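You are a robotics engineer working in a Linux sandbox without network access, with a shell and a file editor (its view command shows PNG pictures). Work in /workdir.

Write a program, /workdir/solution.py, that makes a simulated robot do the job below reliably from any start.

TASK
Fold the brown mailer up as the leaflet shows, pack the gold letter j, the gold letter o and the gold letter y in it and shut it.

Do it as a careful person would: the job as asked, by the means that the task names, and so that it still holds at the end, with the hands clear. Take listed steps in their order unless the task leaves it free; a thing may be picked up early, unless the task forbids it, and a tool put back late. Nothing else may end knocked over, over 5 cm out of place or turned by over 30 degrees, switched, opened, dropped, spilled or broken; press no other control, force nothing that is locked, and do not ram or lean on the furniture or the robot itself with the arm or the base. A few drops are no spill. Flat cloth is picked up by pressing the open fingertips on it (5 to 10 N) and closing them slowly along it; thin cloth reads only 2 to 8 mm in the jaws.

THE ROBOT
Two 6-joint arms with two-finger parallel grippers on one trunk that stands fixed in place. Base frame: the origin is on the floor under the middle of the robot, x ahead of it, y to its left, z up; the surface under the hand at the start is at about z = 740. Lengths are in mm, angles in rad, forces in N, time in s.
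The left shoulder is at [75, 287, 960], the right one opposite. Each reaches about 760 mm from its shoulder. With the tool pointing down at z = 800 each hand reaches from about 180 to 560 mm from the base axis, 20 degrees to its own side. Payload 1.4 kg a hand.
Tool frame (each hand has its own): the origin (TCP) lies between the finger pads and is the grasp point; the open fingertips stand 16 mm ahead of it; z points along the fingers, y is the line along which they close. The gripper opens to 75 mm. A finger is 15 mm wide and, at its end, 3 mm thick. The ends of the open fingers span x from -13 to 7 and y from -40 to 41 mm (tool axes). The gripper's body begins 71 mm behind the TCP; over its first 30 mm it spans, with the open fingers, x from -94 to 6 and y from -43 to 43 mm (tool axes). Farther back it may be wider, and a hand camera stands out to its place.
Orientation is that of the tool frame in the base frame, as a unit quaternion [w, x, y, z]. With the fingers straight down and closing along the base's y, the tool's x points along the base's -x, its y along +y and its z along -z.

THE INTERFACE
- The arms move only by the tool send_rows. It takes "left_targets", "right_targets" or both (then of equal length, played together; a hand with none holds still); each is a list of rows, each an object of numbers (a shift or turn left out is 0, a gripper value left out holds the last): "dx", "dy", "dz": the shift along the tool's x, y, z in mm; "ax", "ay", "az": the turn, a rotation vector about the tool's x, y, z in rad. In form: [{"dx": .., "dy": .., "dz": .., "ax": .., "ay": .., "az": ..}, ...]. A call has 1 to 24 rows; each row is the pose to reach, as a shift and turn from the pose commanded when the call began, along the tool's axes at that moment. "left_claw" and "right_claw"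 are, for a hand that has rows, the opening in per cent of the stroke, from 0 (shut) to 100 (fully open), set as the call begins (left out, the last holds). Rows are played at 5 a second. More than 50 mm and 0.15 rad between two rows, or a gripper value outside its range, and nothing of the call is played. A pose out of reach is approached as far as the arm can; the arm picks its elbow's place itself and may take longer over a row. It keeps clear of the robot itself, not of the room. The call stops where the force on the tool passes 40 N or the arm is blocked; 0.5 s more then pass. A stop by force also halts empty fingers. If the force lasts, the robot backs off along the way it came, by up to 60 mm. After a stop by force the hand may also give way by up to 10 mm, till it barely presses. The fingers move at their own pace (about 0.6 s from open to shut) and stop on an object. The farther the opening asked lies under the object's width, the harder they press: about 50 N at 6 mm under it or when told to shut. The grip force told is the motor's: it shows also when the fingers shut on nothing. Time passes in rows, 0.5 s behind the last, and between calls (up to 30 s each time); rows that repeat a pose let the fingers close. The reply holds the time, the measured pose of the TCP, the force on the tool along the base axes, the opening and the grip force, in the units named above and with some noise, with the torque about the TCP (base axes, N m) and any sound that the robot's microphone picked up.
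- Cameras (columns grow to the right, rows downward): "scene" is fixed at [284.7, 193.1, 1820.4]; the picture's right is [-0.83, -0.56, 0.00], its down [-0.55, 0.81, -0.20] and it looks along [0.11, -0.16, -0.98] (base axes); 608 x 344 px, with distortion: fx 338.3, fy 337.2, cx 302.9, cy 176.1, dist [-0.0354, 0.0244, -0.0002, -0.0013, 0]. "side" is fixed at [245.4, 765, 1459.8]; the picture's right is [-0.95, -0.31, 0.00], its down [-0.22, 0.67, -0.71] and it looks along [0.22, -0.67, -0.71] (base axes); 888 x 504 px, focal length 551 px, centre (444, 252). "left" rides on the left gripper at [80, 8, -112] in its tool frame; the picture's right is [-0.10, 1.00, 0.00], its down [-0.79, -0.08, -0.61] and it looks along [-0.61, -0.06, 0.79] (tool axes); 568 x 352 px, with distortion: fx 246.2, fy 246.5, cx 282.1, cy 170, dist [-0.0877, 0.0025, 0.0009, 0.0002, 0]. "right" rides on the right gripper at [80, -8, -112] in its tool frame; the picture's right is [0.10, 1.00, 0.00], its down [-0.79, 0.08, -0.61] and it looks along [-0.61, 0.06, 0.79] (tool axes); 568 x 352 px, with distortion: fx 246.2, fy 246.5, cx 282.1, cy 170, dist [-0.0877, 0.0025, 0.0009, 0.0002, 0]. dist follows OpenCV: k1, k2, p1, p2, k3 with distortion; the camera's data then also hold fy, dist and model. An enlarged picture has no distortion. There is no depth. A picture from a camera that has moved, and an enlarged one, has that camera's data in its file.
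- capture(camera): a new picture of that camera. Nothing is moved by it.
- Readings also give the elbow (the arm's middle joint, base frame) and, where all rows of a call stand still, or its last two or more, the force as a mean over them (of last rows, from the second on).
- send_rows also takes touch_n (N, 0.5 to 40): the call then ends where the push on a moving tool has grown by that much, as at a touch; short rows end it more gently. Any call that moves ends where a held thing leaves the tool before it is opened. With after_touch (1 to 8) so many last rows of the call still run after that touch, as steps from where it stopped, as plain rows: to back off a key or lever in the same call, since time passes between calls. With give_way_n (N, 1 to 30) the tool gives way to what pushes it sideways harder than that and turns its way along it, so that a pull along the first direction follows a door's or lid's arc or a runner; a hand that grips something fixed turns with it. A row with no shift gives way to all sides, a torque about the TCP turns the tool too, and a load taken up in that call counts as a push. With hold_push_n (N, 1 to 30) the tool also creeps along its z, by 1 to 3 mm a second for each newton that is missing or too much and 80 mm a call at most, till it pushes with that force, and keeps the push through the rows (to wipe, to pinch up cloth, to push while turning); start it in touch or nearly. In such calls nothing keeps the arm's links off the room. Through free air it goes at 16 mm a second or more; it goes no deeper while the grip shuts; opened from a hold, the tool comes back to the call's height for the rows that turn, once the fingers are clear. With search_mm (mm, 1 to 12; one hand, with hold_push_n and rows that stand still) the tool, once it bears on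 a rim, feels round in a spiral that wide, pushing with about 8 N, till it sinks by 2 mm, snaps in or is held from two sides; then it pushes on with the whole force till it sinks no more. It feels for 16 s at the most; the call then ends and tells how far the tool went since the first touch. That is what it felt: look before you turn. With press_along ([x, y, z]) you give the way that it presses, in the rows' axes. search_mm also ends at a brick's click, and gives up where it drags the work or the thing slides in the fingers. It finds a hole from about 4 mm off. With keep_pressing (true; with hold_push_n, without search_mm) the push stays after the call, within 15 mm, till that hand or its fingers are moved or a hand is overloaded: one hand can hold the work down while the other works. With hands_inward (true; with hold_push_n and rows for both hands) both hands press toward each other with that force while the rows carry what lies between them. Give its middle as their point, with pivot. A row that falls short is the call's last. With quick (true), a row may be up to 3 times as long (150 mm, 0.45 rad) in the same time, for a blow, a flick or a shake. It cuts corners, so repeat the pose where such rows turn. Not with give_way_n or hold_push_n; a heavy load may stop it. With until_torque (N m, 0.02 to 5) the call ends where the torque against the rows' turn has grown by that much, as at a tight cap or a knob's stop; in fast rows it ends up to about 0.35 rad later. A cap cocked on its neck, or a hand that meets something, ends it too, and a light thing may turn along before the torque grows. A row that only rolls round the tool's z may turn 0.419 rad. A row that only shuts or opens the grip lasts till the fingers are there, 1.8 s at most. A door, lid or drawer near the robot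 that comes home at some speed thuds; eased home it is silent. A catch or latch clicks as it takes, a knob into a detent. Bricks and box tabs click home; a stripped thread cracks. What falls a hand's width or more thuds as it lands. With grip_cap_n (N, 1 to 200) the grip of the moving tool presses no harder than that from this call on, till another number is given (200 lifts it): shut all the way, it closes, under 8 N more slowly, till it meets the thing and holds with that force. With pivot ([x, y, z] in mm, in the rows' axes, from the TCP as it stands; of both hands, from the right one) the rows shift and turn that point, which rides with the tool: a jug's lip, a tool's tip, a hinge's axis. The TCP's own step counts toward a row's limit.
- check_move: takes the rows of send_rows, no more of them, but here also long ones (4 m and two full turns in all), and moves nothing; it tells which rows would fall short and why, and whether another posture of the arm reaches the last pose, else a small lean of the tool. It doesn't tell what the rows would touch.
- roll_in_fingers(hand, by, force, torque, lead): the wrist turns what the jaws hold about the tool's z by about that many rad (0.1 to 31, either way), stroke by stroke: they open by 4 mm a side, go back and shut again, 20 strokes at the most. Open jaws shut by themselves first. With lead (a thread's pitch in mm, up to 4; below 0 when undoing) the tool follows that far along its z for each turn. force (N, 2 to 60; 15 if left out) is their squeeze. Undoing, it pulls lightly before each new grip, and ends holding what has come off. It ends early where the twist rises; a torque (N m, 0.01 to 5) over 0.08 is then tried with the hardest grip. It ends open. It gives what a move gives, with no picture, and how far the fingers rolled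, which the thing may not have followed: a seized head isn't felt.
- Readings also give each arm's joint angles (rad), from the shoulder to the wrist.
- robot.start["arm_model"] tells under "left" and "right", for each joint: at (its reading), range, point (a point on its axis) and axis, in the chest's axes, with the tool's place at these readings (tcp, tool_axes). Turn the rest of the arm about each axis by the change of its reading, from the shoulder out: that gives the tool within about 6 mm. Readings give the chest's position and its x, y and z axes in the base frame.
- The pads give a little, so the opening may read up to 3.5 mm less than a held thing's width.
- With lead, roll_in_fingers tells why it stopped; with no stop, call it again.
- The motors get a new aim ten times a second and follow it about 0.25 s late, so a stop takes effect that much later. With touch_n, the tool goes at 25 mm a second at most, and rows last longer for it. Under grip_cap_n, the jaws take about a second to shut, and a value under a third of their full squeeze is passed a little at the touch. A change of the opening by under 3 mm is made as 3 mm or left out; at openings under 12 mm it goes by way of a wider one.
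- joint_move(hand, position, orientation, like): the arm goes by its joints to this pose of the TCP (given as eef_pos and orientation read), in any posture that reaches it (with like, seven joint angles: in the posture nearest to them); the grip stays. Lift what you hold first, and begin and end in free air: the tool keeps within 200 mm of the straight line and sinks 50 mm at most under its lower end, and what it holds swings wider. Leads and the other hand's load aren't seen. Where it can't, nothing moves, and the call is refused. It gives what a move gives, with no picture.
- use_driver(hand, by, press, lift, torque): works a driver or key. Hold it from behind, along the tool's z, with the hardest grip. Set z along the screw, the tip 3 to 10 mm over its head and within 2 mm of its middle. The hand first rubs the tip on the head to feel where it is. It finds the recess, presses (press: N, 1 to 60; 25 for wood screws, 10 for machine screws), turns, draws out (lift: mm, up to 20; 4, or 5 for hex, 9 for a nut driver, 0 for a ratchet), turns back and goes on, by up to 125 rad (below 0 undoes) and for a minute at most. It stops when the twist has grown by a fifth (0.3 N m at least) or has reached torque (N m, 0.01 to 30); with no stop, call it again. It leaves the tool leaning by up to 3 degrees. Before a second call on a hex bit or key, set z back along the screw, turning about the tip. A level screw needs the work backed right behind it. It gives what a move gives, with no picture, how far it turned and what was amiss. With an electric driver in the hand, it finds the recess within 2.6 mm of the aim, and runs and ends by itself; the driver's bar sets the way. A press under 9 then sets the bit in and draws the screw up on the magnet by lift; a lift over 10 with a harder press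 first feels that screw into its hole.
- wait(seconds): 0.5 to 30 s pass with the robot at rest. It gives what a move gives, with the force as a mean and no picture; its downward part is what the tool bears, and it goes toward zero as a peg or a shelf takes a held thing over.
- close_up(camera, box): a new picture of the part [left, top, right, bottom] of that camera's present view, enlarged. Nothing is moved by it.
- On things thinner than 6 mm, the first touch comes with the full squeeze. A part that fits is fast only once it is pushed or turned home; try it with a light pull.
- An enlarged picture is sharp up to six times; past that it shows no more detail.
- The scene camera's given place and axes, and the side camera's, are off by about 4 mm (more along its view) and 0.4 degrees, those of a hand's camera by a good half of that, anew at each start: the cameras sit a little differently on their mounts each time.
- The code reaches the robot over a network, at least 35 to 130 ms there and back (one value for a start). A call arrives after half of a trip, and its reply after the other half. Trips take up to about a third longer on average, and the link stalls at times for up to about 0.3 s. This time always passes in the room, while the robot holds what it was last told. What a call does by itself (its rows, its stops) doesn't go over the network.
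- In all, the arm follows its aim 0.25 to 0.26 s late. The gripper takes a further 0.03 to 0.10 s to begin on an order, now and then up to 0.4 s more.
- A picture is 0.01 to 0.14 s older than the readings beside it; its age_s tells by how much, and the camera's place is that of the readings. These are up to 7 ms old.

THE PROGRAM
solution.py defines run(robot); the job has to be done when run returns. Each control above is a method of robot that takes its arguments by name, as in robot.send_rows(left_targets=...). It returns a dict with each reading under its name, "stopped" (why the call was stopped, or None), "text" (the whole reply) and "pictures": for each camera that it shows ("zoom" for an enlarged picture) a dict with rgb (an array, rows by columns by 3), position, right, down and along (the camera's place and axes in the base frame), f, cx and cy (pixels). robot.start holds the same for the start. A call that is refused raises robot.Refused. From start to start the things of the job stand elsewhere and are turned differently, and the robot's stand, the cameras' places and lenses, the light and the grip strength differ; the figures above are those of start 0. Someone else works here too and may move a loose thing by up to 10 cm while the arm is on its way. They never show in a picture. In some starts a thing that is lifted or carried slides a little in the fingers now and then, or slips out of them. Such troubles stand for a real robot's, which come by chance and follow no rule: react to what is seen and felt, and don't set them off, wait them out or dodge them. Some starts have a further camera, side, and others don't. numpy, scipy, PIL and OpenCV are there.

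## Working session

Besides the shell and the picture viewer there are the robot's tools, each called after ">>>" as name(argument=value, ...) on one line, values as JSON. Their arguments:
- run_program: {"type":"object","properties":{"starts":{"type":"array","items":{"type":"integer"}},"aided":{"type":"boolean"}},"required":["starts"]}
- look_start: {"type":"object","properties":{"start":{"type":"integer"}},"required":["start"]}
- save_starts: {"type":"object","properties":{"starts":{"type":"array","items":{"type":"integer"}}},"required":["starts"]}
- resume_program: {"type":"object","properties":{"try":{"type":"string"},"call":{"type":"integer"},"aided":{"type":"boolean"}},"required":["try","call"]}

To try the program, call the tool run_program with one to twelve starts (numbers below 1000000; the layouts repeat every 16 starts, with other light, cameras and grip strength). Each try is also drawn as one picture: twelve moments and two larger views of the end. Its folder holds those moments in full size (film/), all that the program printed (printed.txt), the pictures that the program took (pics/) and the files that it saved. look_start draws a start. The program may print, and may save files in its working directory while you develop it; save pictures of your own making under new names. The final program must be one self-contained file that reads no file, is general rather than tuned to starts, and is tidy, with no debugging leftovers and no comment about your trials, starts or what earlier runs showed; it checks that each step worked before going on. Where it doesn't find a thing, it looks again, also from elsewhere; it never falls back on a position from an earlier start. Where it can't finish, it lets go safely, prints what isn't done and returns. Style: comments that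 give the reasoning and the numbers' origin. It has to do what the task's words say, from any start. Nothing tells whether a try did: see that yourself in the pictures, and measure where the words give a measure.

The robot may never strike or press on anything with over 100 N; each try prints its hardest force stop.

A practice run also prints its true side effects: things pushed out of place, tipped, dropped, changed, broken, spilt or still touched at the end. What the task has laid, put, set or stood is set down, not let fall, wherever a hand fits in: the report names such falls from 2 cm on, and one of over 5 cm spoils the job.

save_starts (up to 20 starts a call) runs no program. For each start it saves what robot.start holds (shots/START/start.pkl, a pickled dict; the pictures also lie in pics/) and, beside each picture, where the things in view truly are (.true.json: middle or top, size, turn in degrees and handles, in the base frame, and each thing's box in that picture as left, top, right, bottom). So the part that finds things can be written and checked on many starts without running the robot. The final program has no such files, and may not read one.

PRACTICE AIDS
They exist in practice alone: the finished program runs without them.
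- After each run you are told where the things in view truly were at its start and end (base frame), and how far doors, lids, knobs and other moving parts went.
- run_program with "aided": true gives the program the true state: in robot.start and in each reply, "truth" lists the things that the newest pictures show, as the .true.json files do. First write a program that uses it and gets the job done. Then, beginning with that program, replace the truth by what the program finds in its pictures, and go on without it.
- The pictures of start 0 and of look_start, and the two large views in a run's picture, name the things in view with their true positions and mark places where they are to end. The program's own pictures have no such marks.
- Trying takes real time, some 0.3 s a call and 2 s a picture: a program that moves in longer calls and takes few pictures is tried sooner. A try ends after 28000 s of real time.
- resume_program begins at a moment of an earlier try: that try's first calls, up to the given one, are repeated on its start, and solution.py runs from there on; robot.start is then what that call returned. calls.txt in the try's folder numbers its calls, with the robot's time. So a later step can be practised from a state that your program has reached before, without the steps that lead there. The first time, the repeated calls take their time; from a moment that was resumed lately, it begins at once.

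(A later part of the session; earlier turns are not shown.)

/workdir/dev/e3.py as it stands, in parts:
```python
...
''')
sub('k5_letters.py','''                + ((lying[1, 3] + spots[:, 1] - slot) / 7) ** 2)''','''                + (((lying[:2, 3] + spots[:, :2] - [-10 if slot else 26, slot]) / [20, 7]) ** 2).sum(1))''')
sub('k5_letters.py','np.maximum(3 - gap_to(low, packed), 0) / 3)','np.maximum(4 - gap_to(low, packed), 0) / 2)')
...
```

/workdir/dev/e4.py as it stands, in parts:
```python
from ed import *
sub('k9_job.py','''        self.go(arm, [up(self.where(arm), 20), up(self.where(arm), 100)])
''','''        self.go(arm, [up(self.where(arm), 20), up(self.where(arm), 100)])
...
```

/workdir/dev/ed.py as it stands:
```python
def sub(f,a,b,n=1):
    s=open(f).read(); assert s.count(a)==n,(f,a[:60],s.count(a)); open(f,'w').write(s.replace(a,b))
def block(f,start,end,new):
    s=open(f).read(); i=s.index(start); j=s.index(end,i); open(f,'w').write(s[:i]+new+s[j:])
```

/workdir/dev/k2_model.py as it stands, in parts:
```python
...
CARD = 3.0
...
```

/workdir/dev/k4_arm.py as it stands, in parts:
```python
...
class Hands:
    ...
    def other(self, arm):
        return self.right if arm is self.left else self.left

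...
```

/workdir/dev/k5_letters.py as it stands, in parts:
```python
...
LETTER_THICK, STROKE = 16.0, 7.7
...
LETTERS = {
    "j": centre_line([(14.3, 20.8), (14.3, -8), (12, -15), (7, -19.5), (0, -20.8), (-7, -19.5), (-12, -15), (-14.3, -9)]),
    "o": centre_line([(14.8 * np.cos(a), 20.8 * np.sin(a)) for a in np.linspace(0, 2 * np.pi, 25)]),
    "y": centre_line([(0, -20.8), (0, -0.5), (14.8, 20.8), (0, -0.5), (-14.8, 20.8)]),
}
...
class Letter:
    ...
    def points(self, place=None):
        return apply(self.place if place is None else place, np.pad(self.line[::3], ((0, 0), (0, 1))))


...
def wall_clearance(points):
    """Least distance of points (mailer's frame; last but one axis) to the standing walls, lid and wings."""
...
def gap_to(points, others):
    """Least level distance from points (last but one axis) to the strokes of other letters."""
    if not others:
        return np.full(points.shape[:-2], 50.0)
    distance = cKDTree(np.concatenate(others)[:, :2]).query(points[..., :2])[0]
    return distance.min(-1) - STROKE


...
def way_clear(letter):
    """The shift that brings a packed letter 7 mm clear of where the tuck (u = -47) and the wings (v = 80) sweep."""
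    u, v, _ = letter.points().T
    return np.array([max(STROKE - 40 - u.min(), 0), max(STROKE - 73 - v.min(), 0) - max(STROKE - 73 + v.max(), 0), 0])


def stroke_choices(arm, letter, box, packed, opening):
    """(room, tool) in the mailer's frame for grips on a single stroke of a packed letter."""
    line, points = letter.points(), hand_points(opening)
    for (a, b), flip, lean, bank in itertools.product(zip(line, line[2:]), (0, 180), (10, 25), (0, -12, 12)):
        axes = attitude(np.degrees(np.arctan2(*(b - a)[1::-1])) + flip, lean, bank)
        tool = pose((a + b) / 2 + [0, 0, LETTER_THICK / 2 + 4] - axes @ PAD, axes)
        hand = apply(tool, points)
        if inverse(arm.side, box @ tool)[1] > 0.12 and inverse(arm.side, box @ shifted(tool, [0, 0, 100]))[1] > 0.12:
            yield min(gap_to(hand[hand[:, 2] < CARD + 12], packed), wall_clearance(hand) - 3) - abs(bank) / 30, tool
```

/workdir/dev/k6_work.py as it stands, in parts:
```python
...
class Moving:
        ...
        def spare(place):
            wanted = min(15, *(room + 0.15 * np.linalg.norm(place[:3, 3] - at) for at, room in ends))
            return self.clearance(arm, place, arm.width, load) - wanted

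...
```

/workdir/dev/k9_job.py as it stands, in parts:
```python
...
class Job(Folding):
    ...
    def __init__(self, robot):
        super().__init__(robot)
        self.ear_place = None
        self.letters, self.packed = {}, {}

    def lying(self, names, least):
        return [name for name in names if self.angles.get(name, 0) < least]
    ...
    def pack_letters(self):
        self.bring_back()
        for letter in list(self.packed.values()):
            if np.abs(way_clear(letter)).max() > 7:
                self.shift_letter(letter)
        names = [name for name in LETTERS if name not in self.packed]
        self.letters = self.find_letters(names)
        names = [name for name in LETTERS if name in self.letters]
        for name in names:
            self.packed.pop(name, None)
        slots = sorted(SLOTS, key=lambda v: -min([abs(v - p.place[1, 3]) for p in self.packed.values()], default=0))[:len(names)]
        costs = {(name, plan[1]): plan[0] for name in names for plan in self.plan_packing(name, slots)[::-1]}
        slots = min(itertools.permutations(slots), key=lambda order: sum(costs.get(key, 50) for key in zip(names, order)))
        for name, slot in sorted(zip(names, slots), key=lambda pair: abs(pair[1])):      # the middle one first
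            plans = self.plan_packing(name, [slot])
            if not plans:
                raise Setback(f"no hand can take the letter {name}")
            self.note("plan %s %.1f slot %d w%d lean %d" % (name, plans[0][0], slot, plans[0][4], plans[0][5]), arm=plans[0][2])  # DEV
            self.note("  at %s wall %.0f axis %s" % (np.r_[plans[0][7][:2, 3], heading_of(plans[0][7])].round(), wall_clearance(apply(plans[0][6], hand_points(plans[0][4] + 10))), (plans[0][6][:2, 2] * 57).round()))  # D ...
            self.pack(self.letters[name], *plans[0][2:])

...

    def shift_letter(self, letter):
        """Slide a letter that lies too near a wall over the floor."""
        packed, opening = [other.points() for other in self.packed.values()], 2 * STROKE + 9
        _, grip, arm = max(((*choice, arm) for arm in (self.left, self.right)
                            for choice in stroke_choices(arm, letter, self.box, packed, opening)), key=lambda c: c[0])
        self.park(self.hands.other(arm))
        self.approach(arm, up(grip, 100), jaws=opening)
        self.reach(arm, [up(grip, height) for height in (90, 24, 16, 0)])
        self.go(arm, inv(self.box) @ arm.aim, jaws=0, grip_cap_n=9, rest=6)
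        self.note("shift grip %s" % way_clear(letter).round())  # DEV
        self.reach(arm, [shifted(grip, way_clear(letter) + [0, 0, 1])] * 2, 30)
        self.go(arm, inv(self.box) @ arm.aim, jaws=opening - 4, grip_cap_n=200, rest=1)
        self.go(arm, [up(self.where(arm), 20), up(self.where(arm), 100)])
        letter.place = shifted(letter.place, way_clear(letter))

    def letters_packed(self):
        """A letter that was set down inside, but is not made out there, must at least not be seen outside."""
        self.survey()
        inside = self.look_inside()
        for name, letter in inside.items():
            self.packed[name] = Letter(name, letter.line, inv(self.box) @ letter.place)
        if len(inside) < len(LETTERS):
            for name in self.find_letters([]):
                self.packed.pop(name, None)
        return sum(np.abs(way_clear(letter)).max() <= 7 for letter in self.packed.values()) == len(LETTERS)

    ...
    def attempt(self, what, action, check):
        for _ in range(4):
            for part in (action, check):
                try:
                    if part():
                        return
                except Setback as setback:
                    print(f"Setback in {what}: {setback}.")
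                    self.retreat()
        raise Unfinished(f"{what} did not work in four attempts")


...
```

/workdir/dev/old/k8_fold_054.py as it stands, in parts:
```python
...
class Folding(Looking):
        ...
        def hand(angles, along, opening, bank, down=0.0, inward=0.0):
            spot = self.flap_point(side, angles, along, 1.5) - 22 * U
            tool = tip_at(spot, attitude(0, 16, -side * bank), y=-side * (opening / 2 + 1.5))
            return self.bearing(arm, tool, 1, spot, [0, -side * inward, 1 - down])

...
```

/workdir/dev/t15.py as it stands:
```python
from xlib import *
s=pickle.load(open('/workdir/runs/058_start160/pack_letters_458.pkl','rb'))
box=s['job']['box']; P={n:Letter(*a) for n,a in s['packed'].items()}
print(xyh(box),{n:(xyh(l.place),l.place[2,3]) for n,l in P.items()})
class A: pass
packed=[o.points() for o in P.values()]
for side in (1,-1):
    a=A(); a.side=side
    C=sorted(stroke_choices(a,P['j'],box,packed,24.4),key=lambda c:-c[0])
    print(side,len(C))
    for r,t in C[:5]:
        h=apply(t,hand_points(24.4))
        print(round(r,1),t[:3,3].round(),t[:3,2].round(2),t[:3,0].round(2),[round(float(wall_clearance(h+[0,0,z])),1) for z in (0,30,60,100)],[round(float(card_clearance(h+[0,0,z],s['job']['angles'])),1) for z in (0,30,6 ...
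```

```bash
cd /workdir/dev; mkdir -p old/059; cp k*.py xlib.py old/059/; cat > e5.py <<'E'
from ed import *
sub('k5_letters.py','''(0, 180), (10, 25), (0, -12, 12)):''','''(0, 180), (10, 20, 30), (0, -12, 12)):''')
sub('k5_letters.py','''            yield min(gap_to(hand[hand[:, 2] < CARD + 12], packed), wall_clearance(hand) - 3) - abs(bank) / 30, tool''',
'''            yield min(gap_to(hand[hand[:, 2] < CARD + 12], packed) + 8, wall_clearance(hand)) - abs(bank) / 30, tool''')
sub('k9_job.py','''        for letter in list(self.packed.values()):
            if np.abs(way_clear(letter)).max() > 7:
                self.shift_letter(letter)
''','''        for letter in self.strays():
            self.shift_letter(letter)
''')
sub('k9_job.py','''    def shift_letter(self, letter):
        """Slide a letter that lies too near a wall over the floor."""
        packed, opening = [other.points() for other in self.packed.values()], 2 * STROKE + 9
        _, grip, arm = max(((*choice, arm) for arm in (self.left, self.right)
                            for choice in stroke_choices(arm, letter, self.box, packed, opening)), key=lambda c: c[0])
''','''    def strays(self):
        """Packed letters in the way of wings or tuck.  After two goes one stays: the lid may shut all the same."""
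        return [letter for letter in self.packed.values()
                if np.abs(way_clear(letter)).max() > 7 and self.shifts.count(letter.name) < 2]

    def shift_letter(self, letter):
        """Slide a letter over the floor, if a hand can get at it with 6 mm to spare."""
        self.shifts.append(letter.name)
        packed, opening = [other.points() for other in self.packed.values()], 2 * STROKE + 9
        choices = [(room, tool, arm) for arm in (self.left, self.right)
                   for room, tool in stroke_choices(arm, letter, self.box, packed, opening) if room > 6]
        if not choices:
            return
        _, grip, arm = max(choices, key=lambda choice: choice[0])
''')
sub('k9_job.py','''        return sum(np.abs(way_clear(letter)).max() <= 7 for letter in self.packed.values()) == len(LETTERS)''',
'''        return len(self.packed) == len(LETTERS) and not self.strays()''')
sub('k9_job.py','''        self.letters, self.packed = {}, {}
''','''        self.letters, self.packed = {}, {}
        self.shifts = []
''')
sub('k9_job.py','''        for _ in range(4):
            for part in (action, check):''','''        for _ in range(5):
            for part in (action, check):''')
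sub('k9_job.py','''in four attempts''','''in five attempts''')
E
python3 e5.py; python3 t15.py; cat x21.py; START=5 ./mk.sh x21.py 2>&1 | grep -v tight | tail -5
```

```text
[380. 144.  -1.] {'j': (array([  5.,  65., -91.]), np.float64(3.0)), 'o': (array([ -8.,  -1., -87.]), np.float64(3.0)), 'y': (array([-15., -45.,  93.]), np.float64(3.0))}
1 214
8.0 [-3. 50. 20.] [ 0.5  0.2 -0.8] [-0.9  0.1 -0.5] [8.4, 10.9, 10.9, 10.9] [8.4, 14.6, 15.4, 16.5] 1.920204009355042
7.2 [-6. 50. 20.] [ 0.5  0.2 -0.8] [-0.9  0.1 -0.5] [8.3, 14.3, 14.3, 14.3] [8.3, 16.1, 18.9, 19.9] -0.44599773995760117
7.0 [ 0. 50. 20.] [ 0.5  0.2 -0.8] [-0.9  0.1 -0.5] [7.4, 7.4, 7.4, 7.4] [8.4, 11.2, 12.0, 13.0] 1.920204009355042
3.6 [ 4. 50. 20.] [ 0.5  0.2 -0.8] [-0.9  0.1 -0.5] [4.0, 4.0, 4.0, 4.0] [6.9, 7.7, 8.5, 9.6] 1.9202040093550492
2.7 [-9. 51. 20.] [ 0.5  0.1 -0.8] [-0.9  0.2 -0.5] [3.1, 13.7, 16.2, 16.2] [5.0, 14.3, 20.8, 21.8] -2.275566898194815
-1 4
-0.4 [-14.  53.  20.] [ 0.   0.5 -0.8] [ 0.3 -0.8 -0.5] [0.0, 6.9, 16.9, 26.5] [0.0, 7.6, 17.6, 30.7] -3.841338125174907
-0.4 [-16.  55.  20.] [ 0.1  0.5 -0.8] [ 0.2 -0.8 -0.5] [0.0, 5.7, 16.1, 36.6] [0.0, 6.5, 16.8, 38.1] -3.2420468902415056
-0.4 [-17.  59.  20.] [ 0.2  0.5 -0.8] [ 0.1 -0.9 -0.5] [0.0, 0.5, 12.0, 33.4] [0.0, 1.9, 12.2, 34.2] -2.9927054253137433
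-0.4 [-18.  62.  20.] [ 0.3  0.5 -0.8] [-0.1 -0.9 -0.5] [0.0, 0.0, 6.7, 31.0] [0.0, 0.0, 7.0, 31.7] -2.205660103417541
from xlib import *  # DEV
def run(robot):
    dev_run(robot)
!! build_left_wall press_rim 1509 l beam -0 call 230 
dry ok, calls 424
left 7 [1.4 1.2 1.8 1.2 1.1 2.9]
right 7 [0.7 0.9 1.5 1.2 0.9 2.2]
DONE 424 424
```

>>> run_program(starts=[149,159,160,161,162,163,167,168,169,171,172,173], aided=true)

```text
start 149: the program ran to its end; ended at 1085 s after 599 calls; force stops 1, the hardest at 40 N; side effects: none; picture: runs/060_start149/film.png
truly, at the start (base frame, mm): brown mailer middle [372.0, 174.0, 741.0], turned -87.0 degrees; gold letter j middle [246.0, -182.0, 757.0], turned 91.0 degrees; brown mailer inside top [376.0, 174.0, 743.0], turned -87.0 degrees; gold letter o middle [334.0, -181.0, 757.0], turned 91.0 degrees; gold letter y middle [422.0, -180.0, 757.0], turned 91.0 degrees; order board middle [334.0, -181.0, 744.0], turned 91.0 degrees; brown mailer front wall middle [273.0, 169.0, 741.0], turned to 0.0 degrees (shut 90.0, open 0.0); brown mailer right front ear middle [280.0, 46.0, 741.0], turned to -0.0 degrees (shut 90.0, open 0.0); brown mailer right outer wall middle [378.0, 38.0, 741.0], turned to 0.0 degrees (shut 90.0, open 0.0); brown mailer right inner wall middle [382.0, -43.0, 741.0], turned to 0.0 degrees (shut 90.0, open 0.0); brown mailer right wall top middle [380.0, -3.0, 741.0], turned to 0.0 degrees (shut 90.0, open 0.0); brown mailer back wall middle [471.0, 178.0, 741.0], turned to -0.0 degrees (shut 90.0, open 0.0); brown mailer left front ear middle [268.0, 291.0, 741.0], turned to -0.0 degrees (shut 90.0, open 0.0); brown mailer right back ear middle [475.0, 56.0, 741.0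], turned to 0.0 degrees (shut 90.0, open 0.0); brown mailer left outer wall middle [365.0, 310.0, 741.0], turned to 0.0 degrees (shut 90.0, open 0.0); brown mailer left wall top middle [363.0, 350.0, 741.0], turned to 0.0 degrees (shut 90.0, open 0.0)
truly, at the end (base frame, mm): brown mailer middle [382.0, 136.0, 741.0], turned -91.0 degrees; gold letter j middle [409.0, 142.0, 751.0], turned 179.0 degrees; brown mailer inside top [386.0, 136.0, 743.0], turned -91.0 degrees; gold letter o middle [355.0, 187.0, 751.0], turned 51.0 degrees; brown mailer left wall top middle [383.0, 231.0, 817.0], turned to 86.9 degrees (shut 90.0, open 0.0); brown mailer left front ear middle [349.0, 232.0, 778.0], turned to 89.6 degrees (shut 90.0, open 0.0); brown mailer left outer wall middle [383.0, 234.0, 779.0], turned to 89.6 degrees (shut 90.0, open 0.0); brown mailer left inner wall middle [383.0, 227.0, 780.0], turned to 92.5 degrees (shut 90.0, open 0.0); brown mailer left lid wing middle [385.0, 222.0, 786.0], turned to 92.7 degrees (shut 90.0, open 0.0); brown mailer left back ear middle [416.0, 231.0, 777.0], turned to 89.6 degrees (shut 90.0, open 0.0)
truly, parts that move: brown mailer front wall turns from 90 (shut) to 0 (open) degrees: 0 at the start, -0.1 to 92.2 on the way, 89.3 at the end; brown mailer right front ear turns from 90 (shut) to 0 (open) degrees: -0 at the start, -0 to 172 on the way, 89.6 at the end; brown mailer right outer wall turns from 90 (shut) to 0 (open) degrees: 0 at the start, -0.1 to 90.4 on the way, 89.7 at the end; brown mailer right inner wall turns from 90 (shut) to 0 (open) degrees: 0 at the start, 0 to 111.3 on the way, 86.2 at the end; brown mailer right wall top turns from 90 (shut) to 0 (open) degrees: 0 at the start, -1.8 to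 98 on the way, 93.2 at the end; brown mailer back wall turns from 90 (shut) to 0 (open) degrees: -0 at the start, -0.1 to 91 on the way, 91 at the end; brown mailer left front ear turns from 90 (shut) to 0 (open) degrees: -0 at the start, -0 to 172 on the way, 89.6 at the end; brown mailer right back ear turns from 90 (shut) to 0 (open) degrees: 0 at the start, 0 to 171.9 on the way, 89.6 at the end
Setback in packing the letters: the letter y is not in the fingers.
DONE 599 1085.3

start 159: the program ran to its end; ended at 1108 s after 593 calls; force stops 0; side effects: none; picture: runs/060_start159/film.png
truly, at the start (base frame, mm): brown mailer middle [365.0, 119.0, 741.0], turned -82.0 degrees; gold letter j middle [487.0, -324.0, 757.0], turned -130.0 degrees; brown mailer inside top [368.0, 120.0, 743.0], turned -82.0 degrees; gold letter o middle [420.0, -267.0, 757.0], turned -130.0 degrees; gold letter y middle [352.0, -211.0, 757.0], turned -130.0 degrees; brown mailer right front ear middle [286.0, -17.0, 741.0], turned to -0.0 degrees (shut 90.0, open 0.0); brown mailer front wall middle [267.0, 105.0, 741.0], turned to 0.0 degrees (shut 90.0, open 0.0); order board middle [420.0, -267.0, 744.0], turned -130.0 degrees; brown mailer right outer wall middle [384.0, -16.0, 741.0], turned to 0.0 degrees (shut 90.0, open 0.0); brown mailer right wall top middle [390.0, -56.0, 741.0], turned to 0.0 degrees (shut 90.0, open 0.0); brown mailer right inner wall middle [396.0, -96.0, 741.0], turned to 0.0 degrees (shut 90.0, open 0.0); brown mailer left front ear middle [250.0, 226.0, 741.0], turned to -0.0 degrees (shut 90.0, open 0.0); brown mailer right back ear middle [479.0, 12.0, 741.0], turned to 0.0 degrees (shut 90.0, open 0.0); brown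 mailer back wall middle [463.0, 133.0, 741.0], turned to -0.0 degrees (shut 90.0, open 0.0); brown mailer left outer wall middle [345.0, 254.0, 741.0], turned to 0.0 degrees (shut 90.0, open 0.0); brown mailer left wall top middle [339.0, 294.0, 741.0], turned to 0.0 degrees (shut 90.0, open 0.0)
truly, at the end (base frame, mm): brown mailer middle [375.0, 143.0, 741.0], turned -90.0 degrees; gold letter j middle [383.0, 97.0, 751.0], turned -88.0 degrees; brown mailer inside top [379.0, 143.0, 743.0], turned -90.0 degrees; gold letter o middle [357.0, 193.0, 751.0], turned -72.0 degrees; gold letter y middle [394.0, 146.0, 751.0], turned 3.0 degrees; brown mailer left wall top middle [376.0, 238.0, 817.0], turned to 83.6 degrees (shut 90.0, open 0.0); brown mailer left front ear middle [342.0, 238.0, 778.0], turned to 89.6 degrees (shut 90.0, open 0.0); brown mailer left outer wall middle [376.0, 242.0, 779.0], turned to 89.7 degrees (shut 90.0, open 0.0); brown mailer left inner wall middle [376.0, 235.0, 780.0], turned to 95.8 degrees (shut 90.0, open 0.0); brown mailer left lid wing middle [377.0, 229.0, 786.0], turned to 92.5 degrees (shut 90.0, open 0.0); brown mailer left back ear middle [409.0, 238.0, 777.0], turned to 89.6 degrees (shut 90.0, open 0.0); order board middle [420.0, -267.0, 744.0], turned -130.0 degrees
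truly, parts that move: brown mailer right front ear turns from 90 (shut) to 0 (open) degrees: -0 at the start, -0 to 172 on the way, 89.6 at the end; brown mailer front wall turns from 90 (shut) to 0 (open) degrees: 0 at the start, -0.1 to 92.2 on the way, 89.3 at the end; brown mailer right outer wall turns from 90 (shut) to 0 (open) degrees: 0 at the start, -0.1 to 90.4 on the way, 89.7 at the end; brown mailer right wall top turns from 90 (shut) to 0 (open) degrees: 0 at the start, -0.9 to 98.1 on the way, 93.5 at the end; brown mailer right inner wall turns from 90 (shut) to 0 (open) degrees: 0 at the start, 0 to 111.4 on the way, 85.9 at the end; brown mailer left front ear turns from 90 (shut) to 0 (open) degrees: -0 at the start, -0 to 172 on the way, 89.6 at the end; brown mailer right back ear turns from 90 (shut) to 0 (open) degrees: 0 at the start, 0 to 171.6 on the way, 89.6 at the end; brown mailer back wall turns from 90 (shut) to 0 (open) degrees: -0 at the start, -0.1 to 91 on the way, 91 at the end
DONE 593 1107.6

start 160: the program ran to its end; ended at 1135 s after 580 calls; force stops 0; side effects: none; picture: runs/060_start160/film.png
truly, at the start (base frame, mm): brown mailer middle [359.0, 178.0, 741.0], turned -94.0 degrees; gold letter j middle [430.0, -298.0, 757.0], turned -148.0 degrees; brown mailer inside top [363.0, 177.0, 743.0], turned -94.0 degrees; gold letter o middle [384.0, -223.0, 757.0], turned -149.0 degrees; gold letter y middle [338.0, -148.0, 757.0], turned -149.0 degrees; brown mailer right front ear middle [253.0, 61.0, 741.0], turned to -0.0 degrees (shut 90.0, open 0.0); brown mailer right outer wall middle [350.0, 42.0, 741.0], turned to 0.0 degrees (shut 90.0, open 0.0); brown mailer front wall middle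 [260.0, 184.0, 741.0], turned to 0.0 degrees (shut 90.0, open 0.0); brown mailer right wall top middle [347.0, 1.0, 741.0], turned to 0.0 degrees (shut 90.0, open 0.0); brown mailer right inner wall middle [345.0, -39.0, 741.0], turned to 0.0 degrees (shut 90.0, open 0.0); brown mailer right back ear middle [448.0, 49.0, 741.0], turned to 0.0 degrees (shut 90.0, open 0.0); order board middle [384.0, -223.0, 744.0], turned -149.0 degrees; brown mailer back wall middle [458.0, 171.0, 741.0], turned to -0.0 degrees (shut 90.0, open 0.0); brown mailer left front ear middle [269.0, 306.0, 741.0], turned to -0.0 degrees (shut 90.0, open 0.0); brown mailer left outer wall middle [368.0, 313.0, 741.0], turned to 0.0 degrees (shut 90.0, open 0.0); brown mailer right lid wing middle [547.0, 50.0, 741.0], turned to 0.0 degrees (shut 90.0, open 0.0)
truly, at the end (base frame, mm): brown mailer middle [366.0, 157.0, 741.0], turned -89.0 degrees; gold letter j middle [356.0, 214.0, 751.0], turned -92.0 degrees; brown mailer inside top [370.0, 157.0, 743.0], turned -89.0 degrees; gold letter o middle [390.0, 162.0, 751.0], turned -106.0 degrees; gold letter y middle [353.0, 113.0, 751.0], turned 93.0 degrees; brown mailer left wall top middle [364.0, 252.0, 816.0], turned to 92.1 degrees (shut 90.0, open 0.0); brown mailer left front ear middle [330.0, 251.0, 778.0], turned to 89.6 degrees (shut 90.0, open 0.0); brown mailer left outer wall middle [364.0, 255.0, 779.0], turned to 89.6 degrees (shut 90.0, open 0.0); brown mailer left inner wall middle [364.0, 248.0, 779.0], turned to 87.3 degrees (shut 90.0, open 0.0); brown mailer left lid wing middle [366.0, 243.0, 786.0], turned to 91.8 degrees (shut 90.0, open 0.0); brown mailer left back ear middle [397.0, 252.0, 777.0], turned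 to 89.6 degrees (shut 90.0, open 0.0)
truly, parts that move: brown mailer right front ear turns from 90 (shut) to 0 (open) degrees: -0 at the start, -0 to 172 on the way, 89.6 at the end; brown mailer right outer wall turns from 90 (shut) to 0 (open) degrees: 0 at the start, -0.1 to 90.4 on the way, 89.7 at the end; brown mailer front wall turns from 90 (shut) to 0 (open) degrees: 0 at the start, 0 to 92.2 on the way, 89.3 at the end; brown mailer right wall top turns from 90 (shut) to 0 (open) degrees: 0 at the start, -0.4 to 97.8 on the way, 93.5 at the end; brown mailer right inner wall turns from 90 (shut) to 0 (open) degrees: 0 at the start, 0 to 110.5 on the way, 85.9 at the end; brown mailer right back ear turns from 90 (shut) to 0 (open) degrees: 0 at the start, 0 to 171.3 on the way, 89.6 at the end; brown mailer back wall turns from 90 (shut) to 0 (open) degrees: -0 at the start, -0.1 to 91 on the way, 91 at the end; brown mailer left front ear turns from 90 (shut) to 0 (open) degrees: -0 at the start, -0 to 172 on the way, 89.6 at the end
DONE 580 1134.9

start 161: the program ran to its end; ended at 1079 s after 562 calls; force stops 2, the hardest at 40 N; side effects: none; picture: runs/060_start161/film.png
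truly, at the start (base frame, mm): brown mailer middle [452.0, 265.0, 741.0], turned -81.0 degrees; gold letter j middle [440.0, -59.0, 757.0], turned 97.0 degrees; brown mailer inside top [456.0, 266.0, 743.0], turned -81.0 degrees; gold letter o middle [528.0, -49.0, 757.0], turned 97.0 degrees; gold letter y middle [615.0, -38.0, 757.0], turned 97.0 degrees; brown mailer front wall middle [354.0, 250.0, 741.0], turned to 0.0 degrees (shut 90.0, open 0.0); brown mailer right front ear middle [374.0, 129.0, 741.0], turned to -0.0 degrees (shut 90.0, open 0.0); brown mailer left front ear middle [336.0, 371.0, 741.0], turned to -0.0 degrees (shut 90.0, open 0.0); brown mailer right outer wall middle [473.0, 131.0, 741.0], turned to 0.0 degrees (shut 90.0, open 0.0); brown mailer right wall top middle [479.0, 91.0, 741.0], turned to 0.0 degrees (shut 90.0, open 0.0); brown mailer right inner wall middle [485.0, 51.0, 741.0], turned to 0.0 degrees (shut 90.0, open 0.0); brown mailer left outer wall middle [431.0, 400.0, 741.0], turned to 0.0 degrees (shut 90.0, open 0.0); brown mailer back wall middle [550.0, 281.0, 741.0], turned to -0.0 degrees (shut 90.0, open 0.0); brown mailer right back ear middle [567.0, 159.0, 741.0], turned to 0.0 degrees (shut 90.0, open 0.0); brown mailer left wall top middle [424.0, 440.0, 741.0], turned to 0.0 degrees (shut 90.0, open 0.0); brown mailer left inner wall middle [418.0, 480.0, 741.0], turned to 0.0 degrees (shut 90.0, open 0.0)
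truly, at the end (base frame, mm): brown mailer middle [387.0, 143.0, 741.0], turned -92.0 degrees; gold letter j middle [409.0, 154.0, 751.0], turned 49.0 degrees; brown mailer inside top [391.0, 143.0, 743.0], turned -92.0 degrees; gold letter o middle [381.0, 196.0, 760.0], turned 88.0 degrees; gold letter y middle [373.0, 93.0, 757.0], turned 90.0 degrees; brown mailer left wall top middle [390.0, 238.0, 817.0], turned to 89.9 degrees (shut 90.0, open 0.0); brown mailer left front ear middle [355.0, 239.0, 778.0], turned to 89.6 degrees (shut 90.0, open 0.0); brown mailer left outer wall middle [390.0, 241.0, 779.0], turned to 89.6 degrees (shut 90.0, open 0.0); brown mailer left inner wall middle [389.0, 234.0, 780.0], turned to 89.6 degrees (shut 90.0, open 0.0); brown mailer left lid wing middle [391.0, 228.0, 786.0], turned to 93.0 degrees (shut 90.0, open 0.0); brown mailer left back ear middle [423.0, 237.0, 777.0], turned to 89.6 degrees (shut 90.0, open 0.0)
truly, parts that move: brown mailer front wall turns from 90 (shut) to 0 (open) degrees: 0 at the start, -0.1 to 92.2 on the way, 89.3 at the end; brown mailer right front ear turns from 90 (shut) to 0 (open) degrees: -0 at the start, -0 to 172 on the way, 89.6 at the end; brown mailer left front ear turns from 90 (shut) to 0 (open) degrees: -0 at the start, -0 to 172 on the way, 89.6 at the end; brown mailer right outer wall turns from 90 (shut) to 0 (open) degrees: 0 at the start, -0.1 to 90.4 on the way, 89.7 at the end; brown mailer right wall top turns from 90 (shut) to 0 (open) degrees: 0 at the start, -2.2 to 98.2 on the way, 93.3 at the end; brown mailer right inner wall turns from 90 (shut) to 0 (open) degrees: 0 at the start, 0 to 111.3 on the way, 86.1 at the end; brown mailer left outer wall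 turns from 90 (shut) to 0 (open) degrees: 0 at the start, -0.1 to 93 on the way, 89.6 at the end; brown mailer back wall turns from 90 (shut) to 0 (open) degrees: -0 at the start, -0.1 to 91 on the way, 91 at the end
DONE 562 1078.5

start 162: the program ran to its end; ended at 1023 s after 552 calls; force stops 2, the hardest at 40 N; side effects: none; picture: runs/060_start162/film.png
truly, at the start (base frame, mm): brown mailer middle [335.0, 117.0, 741.0], turned -68.0 degrees; gold letter j middle [534.0, -303.0, 757.0], turned -117.0 degrees; brown mailer inside top [339.0, 119.0, 743.0], turned -68.0 degrees; gold letter o middle [456.0, -263.0, 757.0], turned -117.0 degrees; gold letter y middle [377.0, -223.0, 757.0], turned -117.0 degrees; brown mailer front wall middle [243.0, 80.0, 741.0], turned to 0.0 degrees (shut 90.0, open 0.0); order board middle [456.0, -263.0, 744.0], turned -117.0 degrees; brown mailer right front ear middle [291.0, -33.0, 741.0], turned to -0.0 degrees (shut 90.0, open 0.0); brown mailer right outer wall middle [386.0, -9.0, 741.0], turned to 0.0 degrees (shut 90.0, open 0.0); brown mailer left front ear middle [198.0, 194.0, 741.0], turned to -0.0 degrees (shut 90.0, open 0.0); brown mailer right wall top middle [402.0, -46.0, 741.0], turned to 0.0 degrees (shut 90.0, open 0.0); brown mailer left outer wall middle [284.0, 243.0, 741.0], turned to 0.0 degrees (shut 90.0, open 0.0); brown mailer back wall middle [427.0, 155.0, 741.0], turned to -0.0 degrees (shut 90.0, open 0.0); brown mailer right inner wall middle [417.0, -84.0, 741.0], turned to 0.0 degrees (shut 90.0, open 0.0); brown mailer right back ear middle [472.0, 41.0, 741.0], turned to 0.0 degrees (shut 90.0, open 0.0); brown mailer left wall top middle [268.0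, 281.0, 741.0], turned to 0.0 degrees (shut 90.0, open 0.0)
truly, at the end (base frame, mm): brown mailer middle [372.0, 157.0, 741.0], turned -91.0 degrees; gold letter j middle [379.0, 112.0, 751.0], turned -87.0 degrees; brown mailer inside top [376.0, 157.0, 743.0], turned -91.0 degrees; gold letter o middle [359.0, 210.0, 751.0], turned -77.0 degrees; gold letter y middle [384.0, 155.0, 751.0], turned 0.0 degrees; brown mailer left wall top middle [373.0, 252.0, 817.0], turned to 88.9 degrees (shut 90.0, open 0.0); brown mailer left front ear middle [339.0, 252.0, 778.0], turned to 89.6 degrees (shut 90.0, open 0.0); brown mailer left outer wall middle [373.0, 255.0, 779.0], turned to 89.6 degrees (shut 90.0, open 0.0); brown mailer left inner wall middle [373.0, 248.0, 780.0], turned to 90.5 degrees (shut 90.0, open 0.0); brown mailer left lid wing middle [375.0, 242.0, 786.0], turned to 93.1 degrees (shut 90.0, open 0.0); brown mailer left back ear middle [406.0, 251.0, 777.0], turned to 89.6 degrees (shut 90.0, open 0.0)
truly, parts that move: brown mailer front wall turns from 90 (shut) to 0 (open) degrees: 0 at the start, 0 to 92.2 on the way, 89.3 at the end; brown mailer right front ear turns from 90 (shut) to 0 (open) degrees: -0 at the start, -0 to 171.3 on the way, 89.6 at the end; brown mailer right outer wall turns from 90 (shut) to 0 (open) degrees: 0 at the start, -0.6 to 90.4 on the way, 89.7 at the end; brown mailer left front ear turns from 90 (shut) to 0 (open) degrees: -0 at the start, -0 to 172 on the way, 89.6 at the end; brown mailer right wall top turns from 90 (shut) to 0 (open) degrees: 0 at the start, -4.3 to 94.8 on the way, 93.6 at the end; brown mailer left outer wall turns from 90 (shut) to 0 (open) degrees: 0 at the start, -0.1 to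 92.7 on the way, 89.6 at the end; brown mailer back wall turns from 90 (shut) to 0 (open) degrees: -0 at the start, -0.1 to 91 on the way, 91 at the end; brown mailer right inner wall turns from 90 (shut) to 0 (open) degrees: 0 at the start, 0 to 108.5 on the way, 85.9 at the end
DONE 552 1022.8

start 163: the program ran to its end; ended at 1150 s after 628 calls; force stops 2, the hardest at 40 N; side effects: none; picture: runs/060_start163/film.png
truly, at the start (base frame, mm): brown mailer middle [337.0, 221.0, 741.0], turned -90.0 degrees; gold letter j middle [444.0, -96.0, 757.0], turned -35.0 degrees; brown mailer inside top [341.0, 221.0, 743.0], turned -90.0 degrees; gold letter o middle [393.0, -168.0, 757.0], turned -35.0 degrees; gold letter y middle [343.0, -240.0, 757.0], turned -35.0 degrees; brown mailer back wall middle [437.0, 222.0, 741.0], turned to -0.0 degrees (shut 90.0, open 0.0); brown mailer front wall middle [239.0, 221.0, 741.0], turned to 0.0 degrees (shut 90.0, open 0.0); brown mailer right outer wall middle [338.0, 85.0, 741.0], turned to 0.0 degrees (shut 90.0, open 0.0); brown mailer right back ear middle [436.0, 99.0, 741.0], turned to 0.0 degrees (shut 90.0, open 0.0); brown mailer right front ear middle [240.0, 98.0, 741.0], turned to -0.0 degrees (shut 90.0, open 0.0); brown mailer right wall top middle [338.0, 44.0, 741.0], turned to 0.0 degrees (shut 90.0, open 0.0); brown mailer left outer wall middle [337.0, 357.0, 741.0], turned to 0.0 degrees (shut 90.0, open 0.0); brown mailer left back ear middle [435.0, 344.0, 741.0], turned to 0.0 degrees (shut 90.0, open 0.0); brown mailer left front ear middle [239.0, 343.0, 741.0], turned to -0.0 degrees (shut 90.0, open 0.0); brown mailer lid middle [534.0, 222.0, 741.0],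 turned to -0.0 degrees (shut 90.0, open 0.0); brown mailer right inner wall middle [338.0, 4.0, 741.0], turned to 0.0 degrees (shut 90.0, open 0.0)
truly, at the end (base frame, mm): brown mailer middle [372.0, 147.0, 741.0], turned -91.0 degrees; gold letter j middle [374.0, 102.0, 751.0], turned -89.0 degrees; gold letter o middle [353.0, 199.0, 751.0], turned -73.0 degrees; gold letter y middle [383.0, 148.0, 751.0], turned -3.0 degrees; brown mailer left wall top middle [373.0, 243.0, 817.0], turned to 86.9 degrees (shut 90.0, open 0.0); brown mailer left front ear middle [339.0, 243.0, 778.0], turned to 89.6 degrees (shut 90.0, open 0.0); brown mailer left outer wall middle [373.0, 246.0, 779.0], turned to 89.6 degrees (shut 90.0, open 0.0); brown mailer left inner wall middle [373.0, 239.0, 780.0], turned to 92.6 degrees (shut 90.0, open 0.0); brown mailer left lid wing middle [374.0, 233.0, 786.0], turned to 93.1 degrees (shut 90.0, open 0.0); brown mailer left back ear middle [406.0, 242.0, 777.0], turned to 89.6 degrees (shut 90.0, open 0.0)
truly, parts that move: brown mailer back wall turns from 90 (shut) to 0 (open) degrees: -0 at the start, -0.3 to 91 on the way, 91 at the end; brown mailer front wall turns from 90 (shut) to 0 (open) degrees: 0 at the start, 0 to 92.2 on the way, 89.3 at the end; brown mailer right outer wall turns from 90 (shut) to 0 (open) degrees: 0 at the start, -0.1 to 90.4 on the way, 89.7 at the end; brown mailer right back ear turns from 90 (shut) to 0 (open) degrees: 0 at the start, 0 to 171.7 on the way, 89.5 at the end; brown mailer right front ear turns from 90 (shut) to 0 (open) degrees: -0 at the start, -0 to 171.6 on the way, 89.6 at the end; brown mailer right wall top turns from 90 (shut) to 0 (open) degrees: 0 at the start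, -0.7 to 97.9 on the way, 92.5 at the end; brown mailer left outer wall turns from 90 (shut) to 0 (open) degrees: 0 at the start, -0.1 to 90.7 on the way, 89.6 at the end; brown mailer left back ear turns from 90 (shut) to 0 (open) degrees: 0 at the start, 0 to 172 on the way, 89.6 at the end
DONE 628 1149.8

start 167: the program ran to its end; ended at 1183 s after 652 calls; force stops 3, the hardest at 40 N; side effects: none; picture: runs/060_start167/film.png
truly, at the start (base frame, mm): brown mailer middle [329.0, 171.0, 741.0], turned -90.0 degrees; gold letter j middle [317.0, -154.0, 757.0], turned 41.0 degrees; brown mailer inside top [333.0, 171.0, 743.0], turned -90.0 degrees; gold letter o middle [374.0, -220.0, 757.0], turned 41.0 degrees; gold letter y middle [433.0, -286.0, 757.0], turned 41.0 degrees; brown mailer right outer wall middle [329.0, 35.0, 741.0], turned to 0.0 degrees (shut 90.0, open 0.0); brown mailer right wall top middle [329.0, -6.0, 741.0], turned to 0.0 degrees (shut 90.0, open 0.0); brown mailer right front ear middle [231.0, 48.0, 741.0], turned to -0.0 degrees (shut 90.0, open 0.0); brown mailer right back ear middle [426.0, 48.0, 741.0], turned to 0.0 degrees (shut 90.0, open 0.0); brown mailer front wall middle [230.0, 171.0, 741.0], turned to 0.0 degrees (shut 90.0, open 0.0); brown mailer right inner wall middle [329.0, -46.0, 741.0], turned to 0.0 degrees (shut 90.0, open 0.0); brown mailer back wall middle [428.0, 171.0, 741.0], turned to -0.0 degrees (shut 90.0, open 0.0); order board middle [374.0, -220.0, 744.0], turned 41.0 degrees; brown mailer right lid wing middle [525.0, 56.0, 741.0], turned to 0.0 degrees (shut 90.0, open 0.0); brown mailer lid middle [525.0, 171.0, 741.0], turned to -0.0 degrees (shut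 90.0, open 0.0); brown mailer left outer wall middle [328.0, 307.0, 741.0], turned to 0.0 degrees (shut 90.0, open 0.0)
truly, at the end (base frame, mm): brown mailer middle [375.0, 142.0, 741.0], turned -91.0 degrees; gold letter j middle [401.0, 145.0, 751.0], turned 179.0 degrees; brown mailer inside top [379.0, 142.0, 743.0], turned -91.0 degrees; gold letter o middle [366.0, 192.0, 751.0], turned 75.0 degrees; gold letter y middle [368.0, 95.0, 751.0], turned 90.0 degrees; brown mailer left wall top middle [376.0, 238.0, 816.0], turned to 92.0 degrees (shut 90.0, open 0.0); brown mailer left front ear middle [342.0, 238.0, 778.0], turned to 89.6 degrees (shut 90.0, open 0.0); brown mailer left outer wall middle [376.0, 241.0, 779.0], turned to 89.6 degrees (shut 90.0, open 0.0); brown mailer left inner wall middle [376.0, 234.0, 779.0], turned to 87.5 degrees (shut 90.0, open 0.0); brown mailer left lid wing middle [377.0, 228.0, 786.0], turned to 92.3 degrees (shut 90.0, open 0.0); brown mailer left back ear middle [409.0, 237.0, 777.0], turned to 89.6 degrees (shut 90.0, open 0.0); order board middle [375.0, -220.0, 744.0], turned 42.0 degrees
truly, parts that move: brown mailer right outer wall turns from 90 (shut) to 0 (open) degrees: 0 at the start, -0.1 to 90.4 on the way, 89.7 at the end; brown mailer right wall top turns from 90 (shut) to 0 (open) degrees: 0 at the start, -1.5 to 98.2 on the way, 93.7 at the end; brown mailer right front ear turns from 90 (shut) to 0 (open) degrees: -0 at the start, -0 to 172 on the way, 89.6 at the end; brown mailer right back ear turns from 90 (shut) to 0 (open) degrees: 0 at the start, 0 to 172 on the way, 89.6 at the end; brown mailer front wall turns from 90 (shut) to 0 (open) degrees: 0 at the start, 0 to 92.2 on the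 way, 89.3 at the end; brown mailer right inner wall turns from 90 (shut) to 0 (open) degrees: 0 at the start, 0 to 107.1 on the way, 85.7 at the end; brown mailer back wall turns from 90 (shut) to 0 (open) degrees: -0 at the start, -0.3 to 91 on the way, 91 at the end; brown mailer right lid wing turns from 90 (shut) to 0 (open) degrees: 0 at the start, 0 to 168.2 on the way, 89.4 at the end
DONE 652 1183.0

start 168: the program ran to its end; ended at 1119 s after 580 calls; force stops 0; side effects: none; picture: runs/060_start168/film.png
truly, at the start (base frame, mm): brown mailer middle [385.0, 253.0, 741.0], turned -107.0 degrees; gold letter j middle [399.0, -76.0, 757.0], turned 93.0 degrees; brown mailer inside top [389.0, 252.0, 743.0], turned -107.0 degrees; gold letter o middle [487.0, -72.0, 757.0], turned 93.0 degrees; gold letter y middle [574.0, -67.0, 757.0], turned 93.0 degrees; brown mailer front wall middle [290.0, 281.0, 741.0], turned to 0.0 degrees (shut 90.0, open 0.0); brown mailer right front ear middle [256.0, 164.0, 741.0], turned to -0.0 degrees (shut 90.0, open 0.0); brown mailer right outer wall middle [345.0, 123.0, 741.0], turned to 0.0 degrees (shut 90.0, open 0.0); brown mailer left front ear middle [327.0, 398.0, 741.0], turned to -0.0 degrees (shut 90.0, open 0.0); brown mailer right wall top middle [333.0, 84.0, 741.0], turned to 0.0 degrees (shut 90.0, open 0.0); brown mailer back wall middle [480.0, 224.0, 741.0], turned to -0.0 degrees (shut 90.0, open 0.0); brown mailer left outer wall middle [425.0, 383.0, 741.0], turned to 0.0 degrees (shut 90.0, open 0.0); brown mailer right back ear middle [443.0, 107.0, 741.0], turned to 0.0 degrees (shut 90.0, open 0.0); brown mailer right inner wall middle [322.0, 45.0, 741.0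], turned to 0.0 degrees (shut 90.0, open 0.0); brown mailer left wall top middle [437.0, 422.0, 741.0], turned to 0.0 degrees (shut 90.0, open 0.0); brown mailer left back ear middle [514.0, 341.0, 741.0], turned to 0.0 degrees (shut 90.0, open 0.0)
truly, at the end (base frame, mm): brown mailer middle [379.0, 163.0, 741.0], turned -90.0 degrees; gold letter j middle [407.0, 164.0, 751.0], turned -180.0 degrees; brown mailer inside top [383.0, 163.0, 743.0], turned -90.0 degrees; gold letter o middle [367.0, 211.0, 751.0], turned 80.0 degrees; gold letter y middle [365.0, 114.0, 751.0], turned 91.0 degrees; brown mailer left wall top middle [379.0, 258.0, 816.0], turned to 92.0 degrees (shut 90.0, open 0.0); brown mailer left front ear middle [345.0, 258.0, 778.0], turned to 89.6 degrees (shut 90.0, open 0.0); brown mailer left outer wall middle [379.0, 261.0, 779.0], turned to 89.6 degrees (shut 90.0, open 0.0); brown mailer left inner wall middle [379.0, 254.0, 779.0], turned to 87.5 degrees (shut 90.0, open 0.0); brown mailer left lid wing middle [381.0, 248.0, 786.0], turned to 93.1 degrees (shut 90.0, open 0.0); brown mailer left back ear middle [412.0, 258.0, 777.0], turned to 89.6 degrees (shut 90.0, open 0.0)
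truly, parts that move: brown mailer front wall turns from 90 (shut) to 0 (open) degrees: 0 at the start, -0.1 to 92.2 on the way, 89.3 at the end; brown mailer right front ear turns from 90 (shut) to 0 (open) degrees: -0 at the start, -0 to 171.2 on the way, 89.6 at the end; brown mailer right outer wall turns from 90 (shut) to 0 (open) degrees: 0 at the start, -0.1 to 90.4 on the way, 89.7 at the end; brown mailer left front ear turns from 90 (shut) to 0 (open) degrees: -0 at the start, -0 to 172 on the way, 89.6 at the end; brown mailer right wall top turns from 90 (shut) to 0 (open) degrees: 0 at the start, -2 to 97.9 on the way, 93 at the end; brown mailer back wall turns from 90 (shut) to 0 (open) degrees: -0 at the start, -0.1 to 91 on the way, 91 at the end; brown mailer left outer wall turns from 90 (shut) to 0 (open) degrees: 0 at the start, -0.1 to 93.8 on the way, 89.6 at the end; brown mailer right back ear turns from 90 (shut) to 0 (open) degrees: 0 at the start, 0 to 171.4 on the way, 89.6 at the end
DONE 580 1118.8

start 169: the program ran to its end; ended at 1059 s after 569 calls; force stops 2, the hardest at 40 N; side effects: none; picture: runs/060_start169/film.png
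truly, at the start (base frame, mm): brown mailer middle [282.0, 52.0, 741.0], turned -106.0 degrees; gold letter j middle [532.0, -318.0, 757.0], turned -100.0 degrees; brown mailer inside top [285.0, 51.0, 743.0], turned -106.0 degrees; gold letter o middle [445.0, -302.0, 757.0], turned -100.0 degrees; gold letter y middle [359.0, -287.0, 757.0], turned -100.0 degrees; brown mailer right outer wall middle [244.0, -79.0, 741.0], turned to 0.0 degrees (shut 90.0, open 0.0); brown mailer right back ear middle [341.0, -93.0, 741.0], turned to 0.0 degrees (shut 90.0, open 0.0); brown mailer back wall middle [377.0, 24.0, 741.0], turned to -0.0 degrees (shut 90.0, open 0.0); brown mailer right wall top middle [232.0, -118.0, 741.0], turned to 0.0 degrees (shut 90.0, open 0.0); brown mailer front wall middle [187.0, 79.0, 741.0], turned to 0.0 degrees (shut 90.0, open 0.0); brown mailer right front ear middle [154.0, -39.0, 741.0], turned to -0.0 degrees (shut 90.0, open 0.0); brown mailer right inner wall middle [221.0, -157.0, 741.0], turned to 0.0 degrees (shut 90.0, open 0.0); brown mailer right lid wing middle [438.0, -114.0, 741.0], turned to 0.0 degrees (shut 90.0, open 0.0); brown mailer left outer wall middle [320.0, 182.0, 741.0], turned to 0.0 degrees (shut 90.0, open 0.0); brown mailer lid middle [470.0, -3.0, 741.0], turned to -0.0 degrees (shut 90.0, open 0.0); brown mailer left back ear middle [410.0, 142.0, 741.0], turned to 0.0 degrees (shut 90.0, open 0.0)
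truly, at the end (base frame, mm): brown mailer middle [371.0, 137.0, 741.0], turned -88.0 degrees; gold letter j middle [381.0, 93.0, 751.0], turned -84.0 degrees; brown mailer inside top [375.0, 137.0, 743.0], turned -88.0 degrees; gold letter o middle [352.0, 193.0, 751.0], turned -72.0 degrees; gold letter y middle [380.0, 138.0, 751.0], turned 5.0 degrees; brown mailer left wall top middle [368.0, 232.0, 817.0], turned to 85.2 degrees (shut 90.0, open 0.0); brown mailer left front ear middle [334.0, 231.0, 778.0], turned to 89.6 degrees (shut 90.0, open 0.0); brown mailer left outer wall middle [368.0, 236.0, 779.0], turned to 89.7 degrees (shut 90.0, open 0.0); brown mailer left inner wall middle [368.0, 228.0, 780.0], turned to 94.2 degrees (shut 90.0, open 0.0); brown mailer left lid wing middle [370.0, 223.0, 786.0], turned to 92.3 degrees (shut 90.0, open 0.0); brown mailer left back ear middle [401.0, 233.0, 777.0], turned to 89.6 degrees (shut 90.0, open 0.0); order board middle [445.0, -302.0, 744.0], turned -100.0 degrees
truly, parts that move: brown mailer right outer wall turns from 90 (shut) to 0 (open) degrees: 0 at the start, -0.1 to 90.4 on the way, 89.7 at the end; brown mailer right back ear turns from 90 (shut) to 0 (open) degrees: 0 at the start, 0 to 169.3 on the way, 89.6 at the end; brown mailer back wall turns from 90 (shut) to 0 (open) degrees: -0 at the start, -0.3 to 91 on the way, 91 at the end; brown mailer right wall top turns from 90 (shut) to 0 (open) degrees: 0 at the start, -1.1 to 97.6 on the way, 93.3 at the end; brown mailer front wall turns from 90 (shut) to 0 (open) degrees: 0 at the start, 0 to 92.2 on the way, 89.3 at the end; brown mailer right front ear turns from 90 (shut) to 0 (open) degrees: -0 at the start, -0 to 171.7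 on the way, 89.6 at the end; brown mailer right inner wall turns from 90 (shut) to 0 (open) degrees: 0 at the start, 0 to 111.2 on the way, 86.1 at the end; brown mailer right lid wing turns from 90 (shut) to 0 (open) degrees: 0 at the start, 0 to 166.7 on the way, 89.2 at the end
DONE 569 1059.2

start 171: the program ran to its end; ended at 1070 s after 564 calls; force stops 3, the hardest at 40 N; side effects: none; picture: runs/060_start171/film.png
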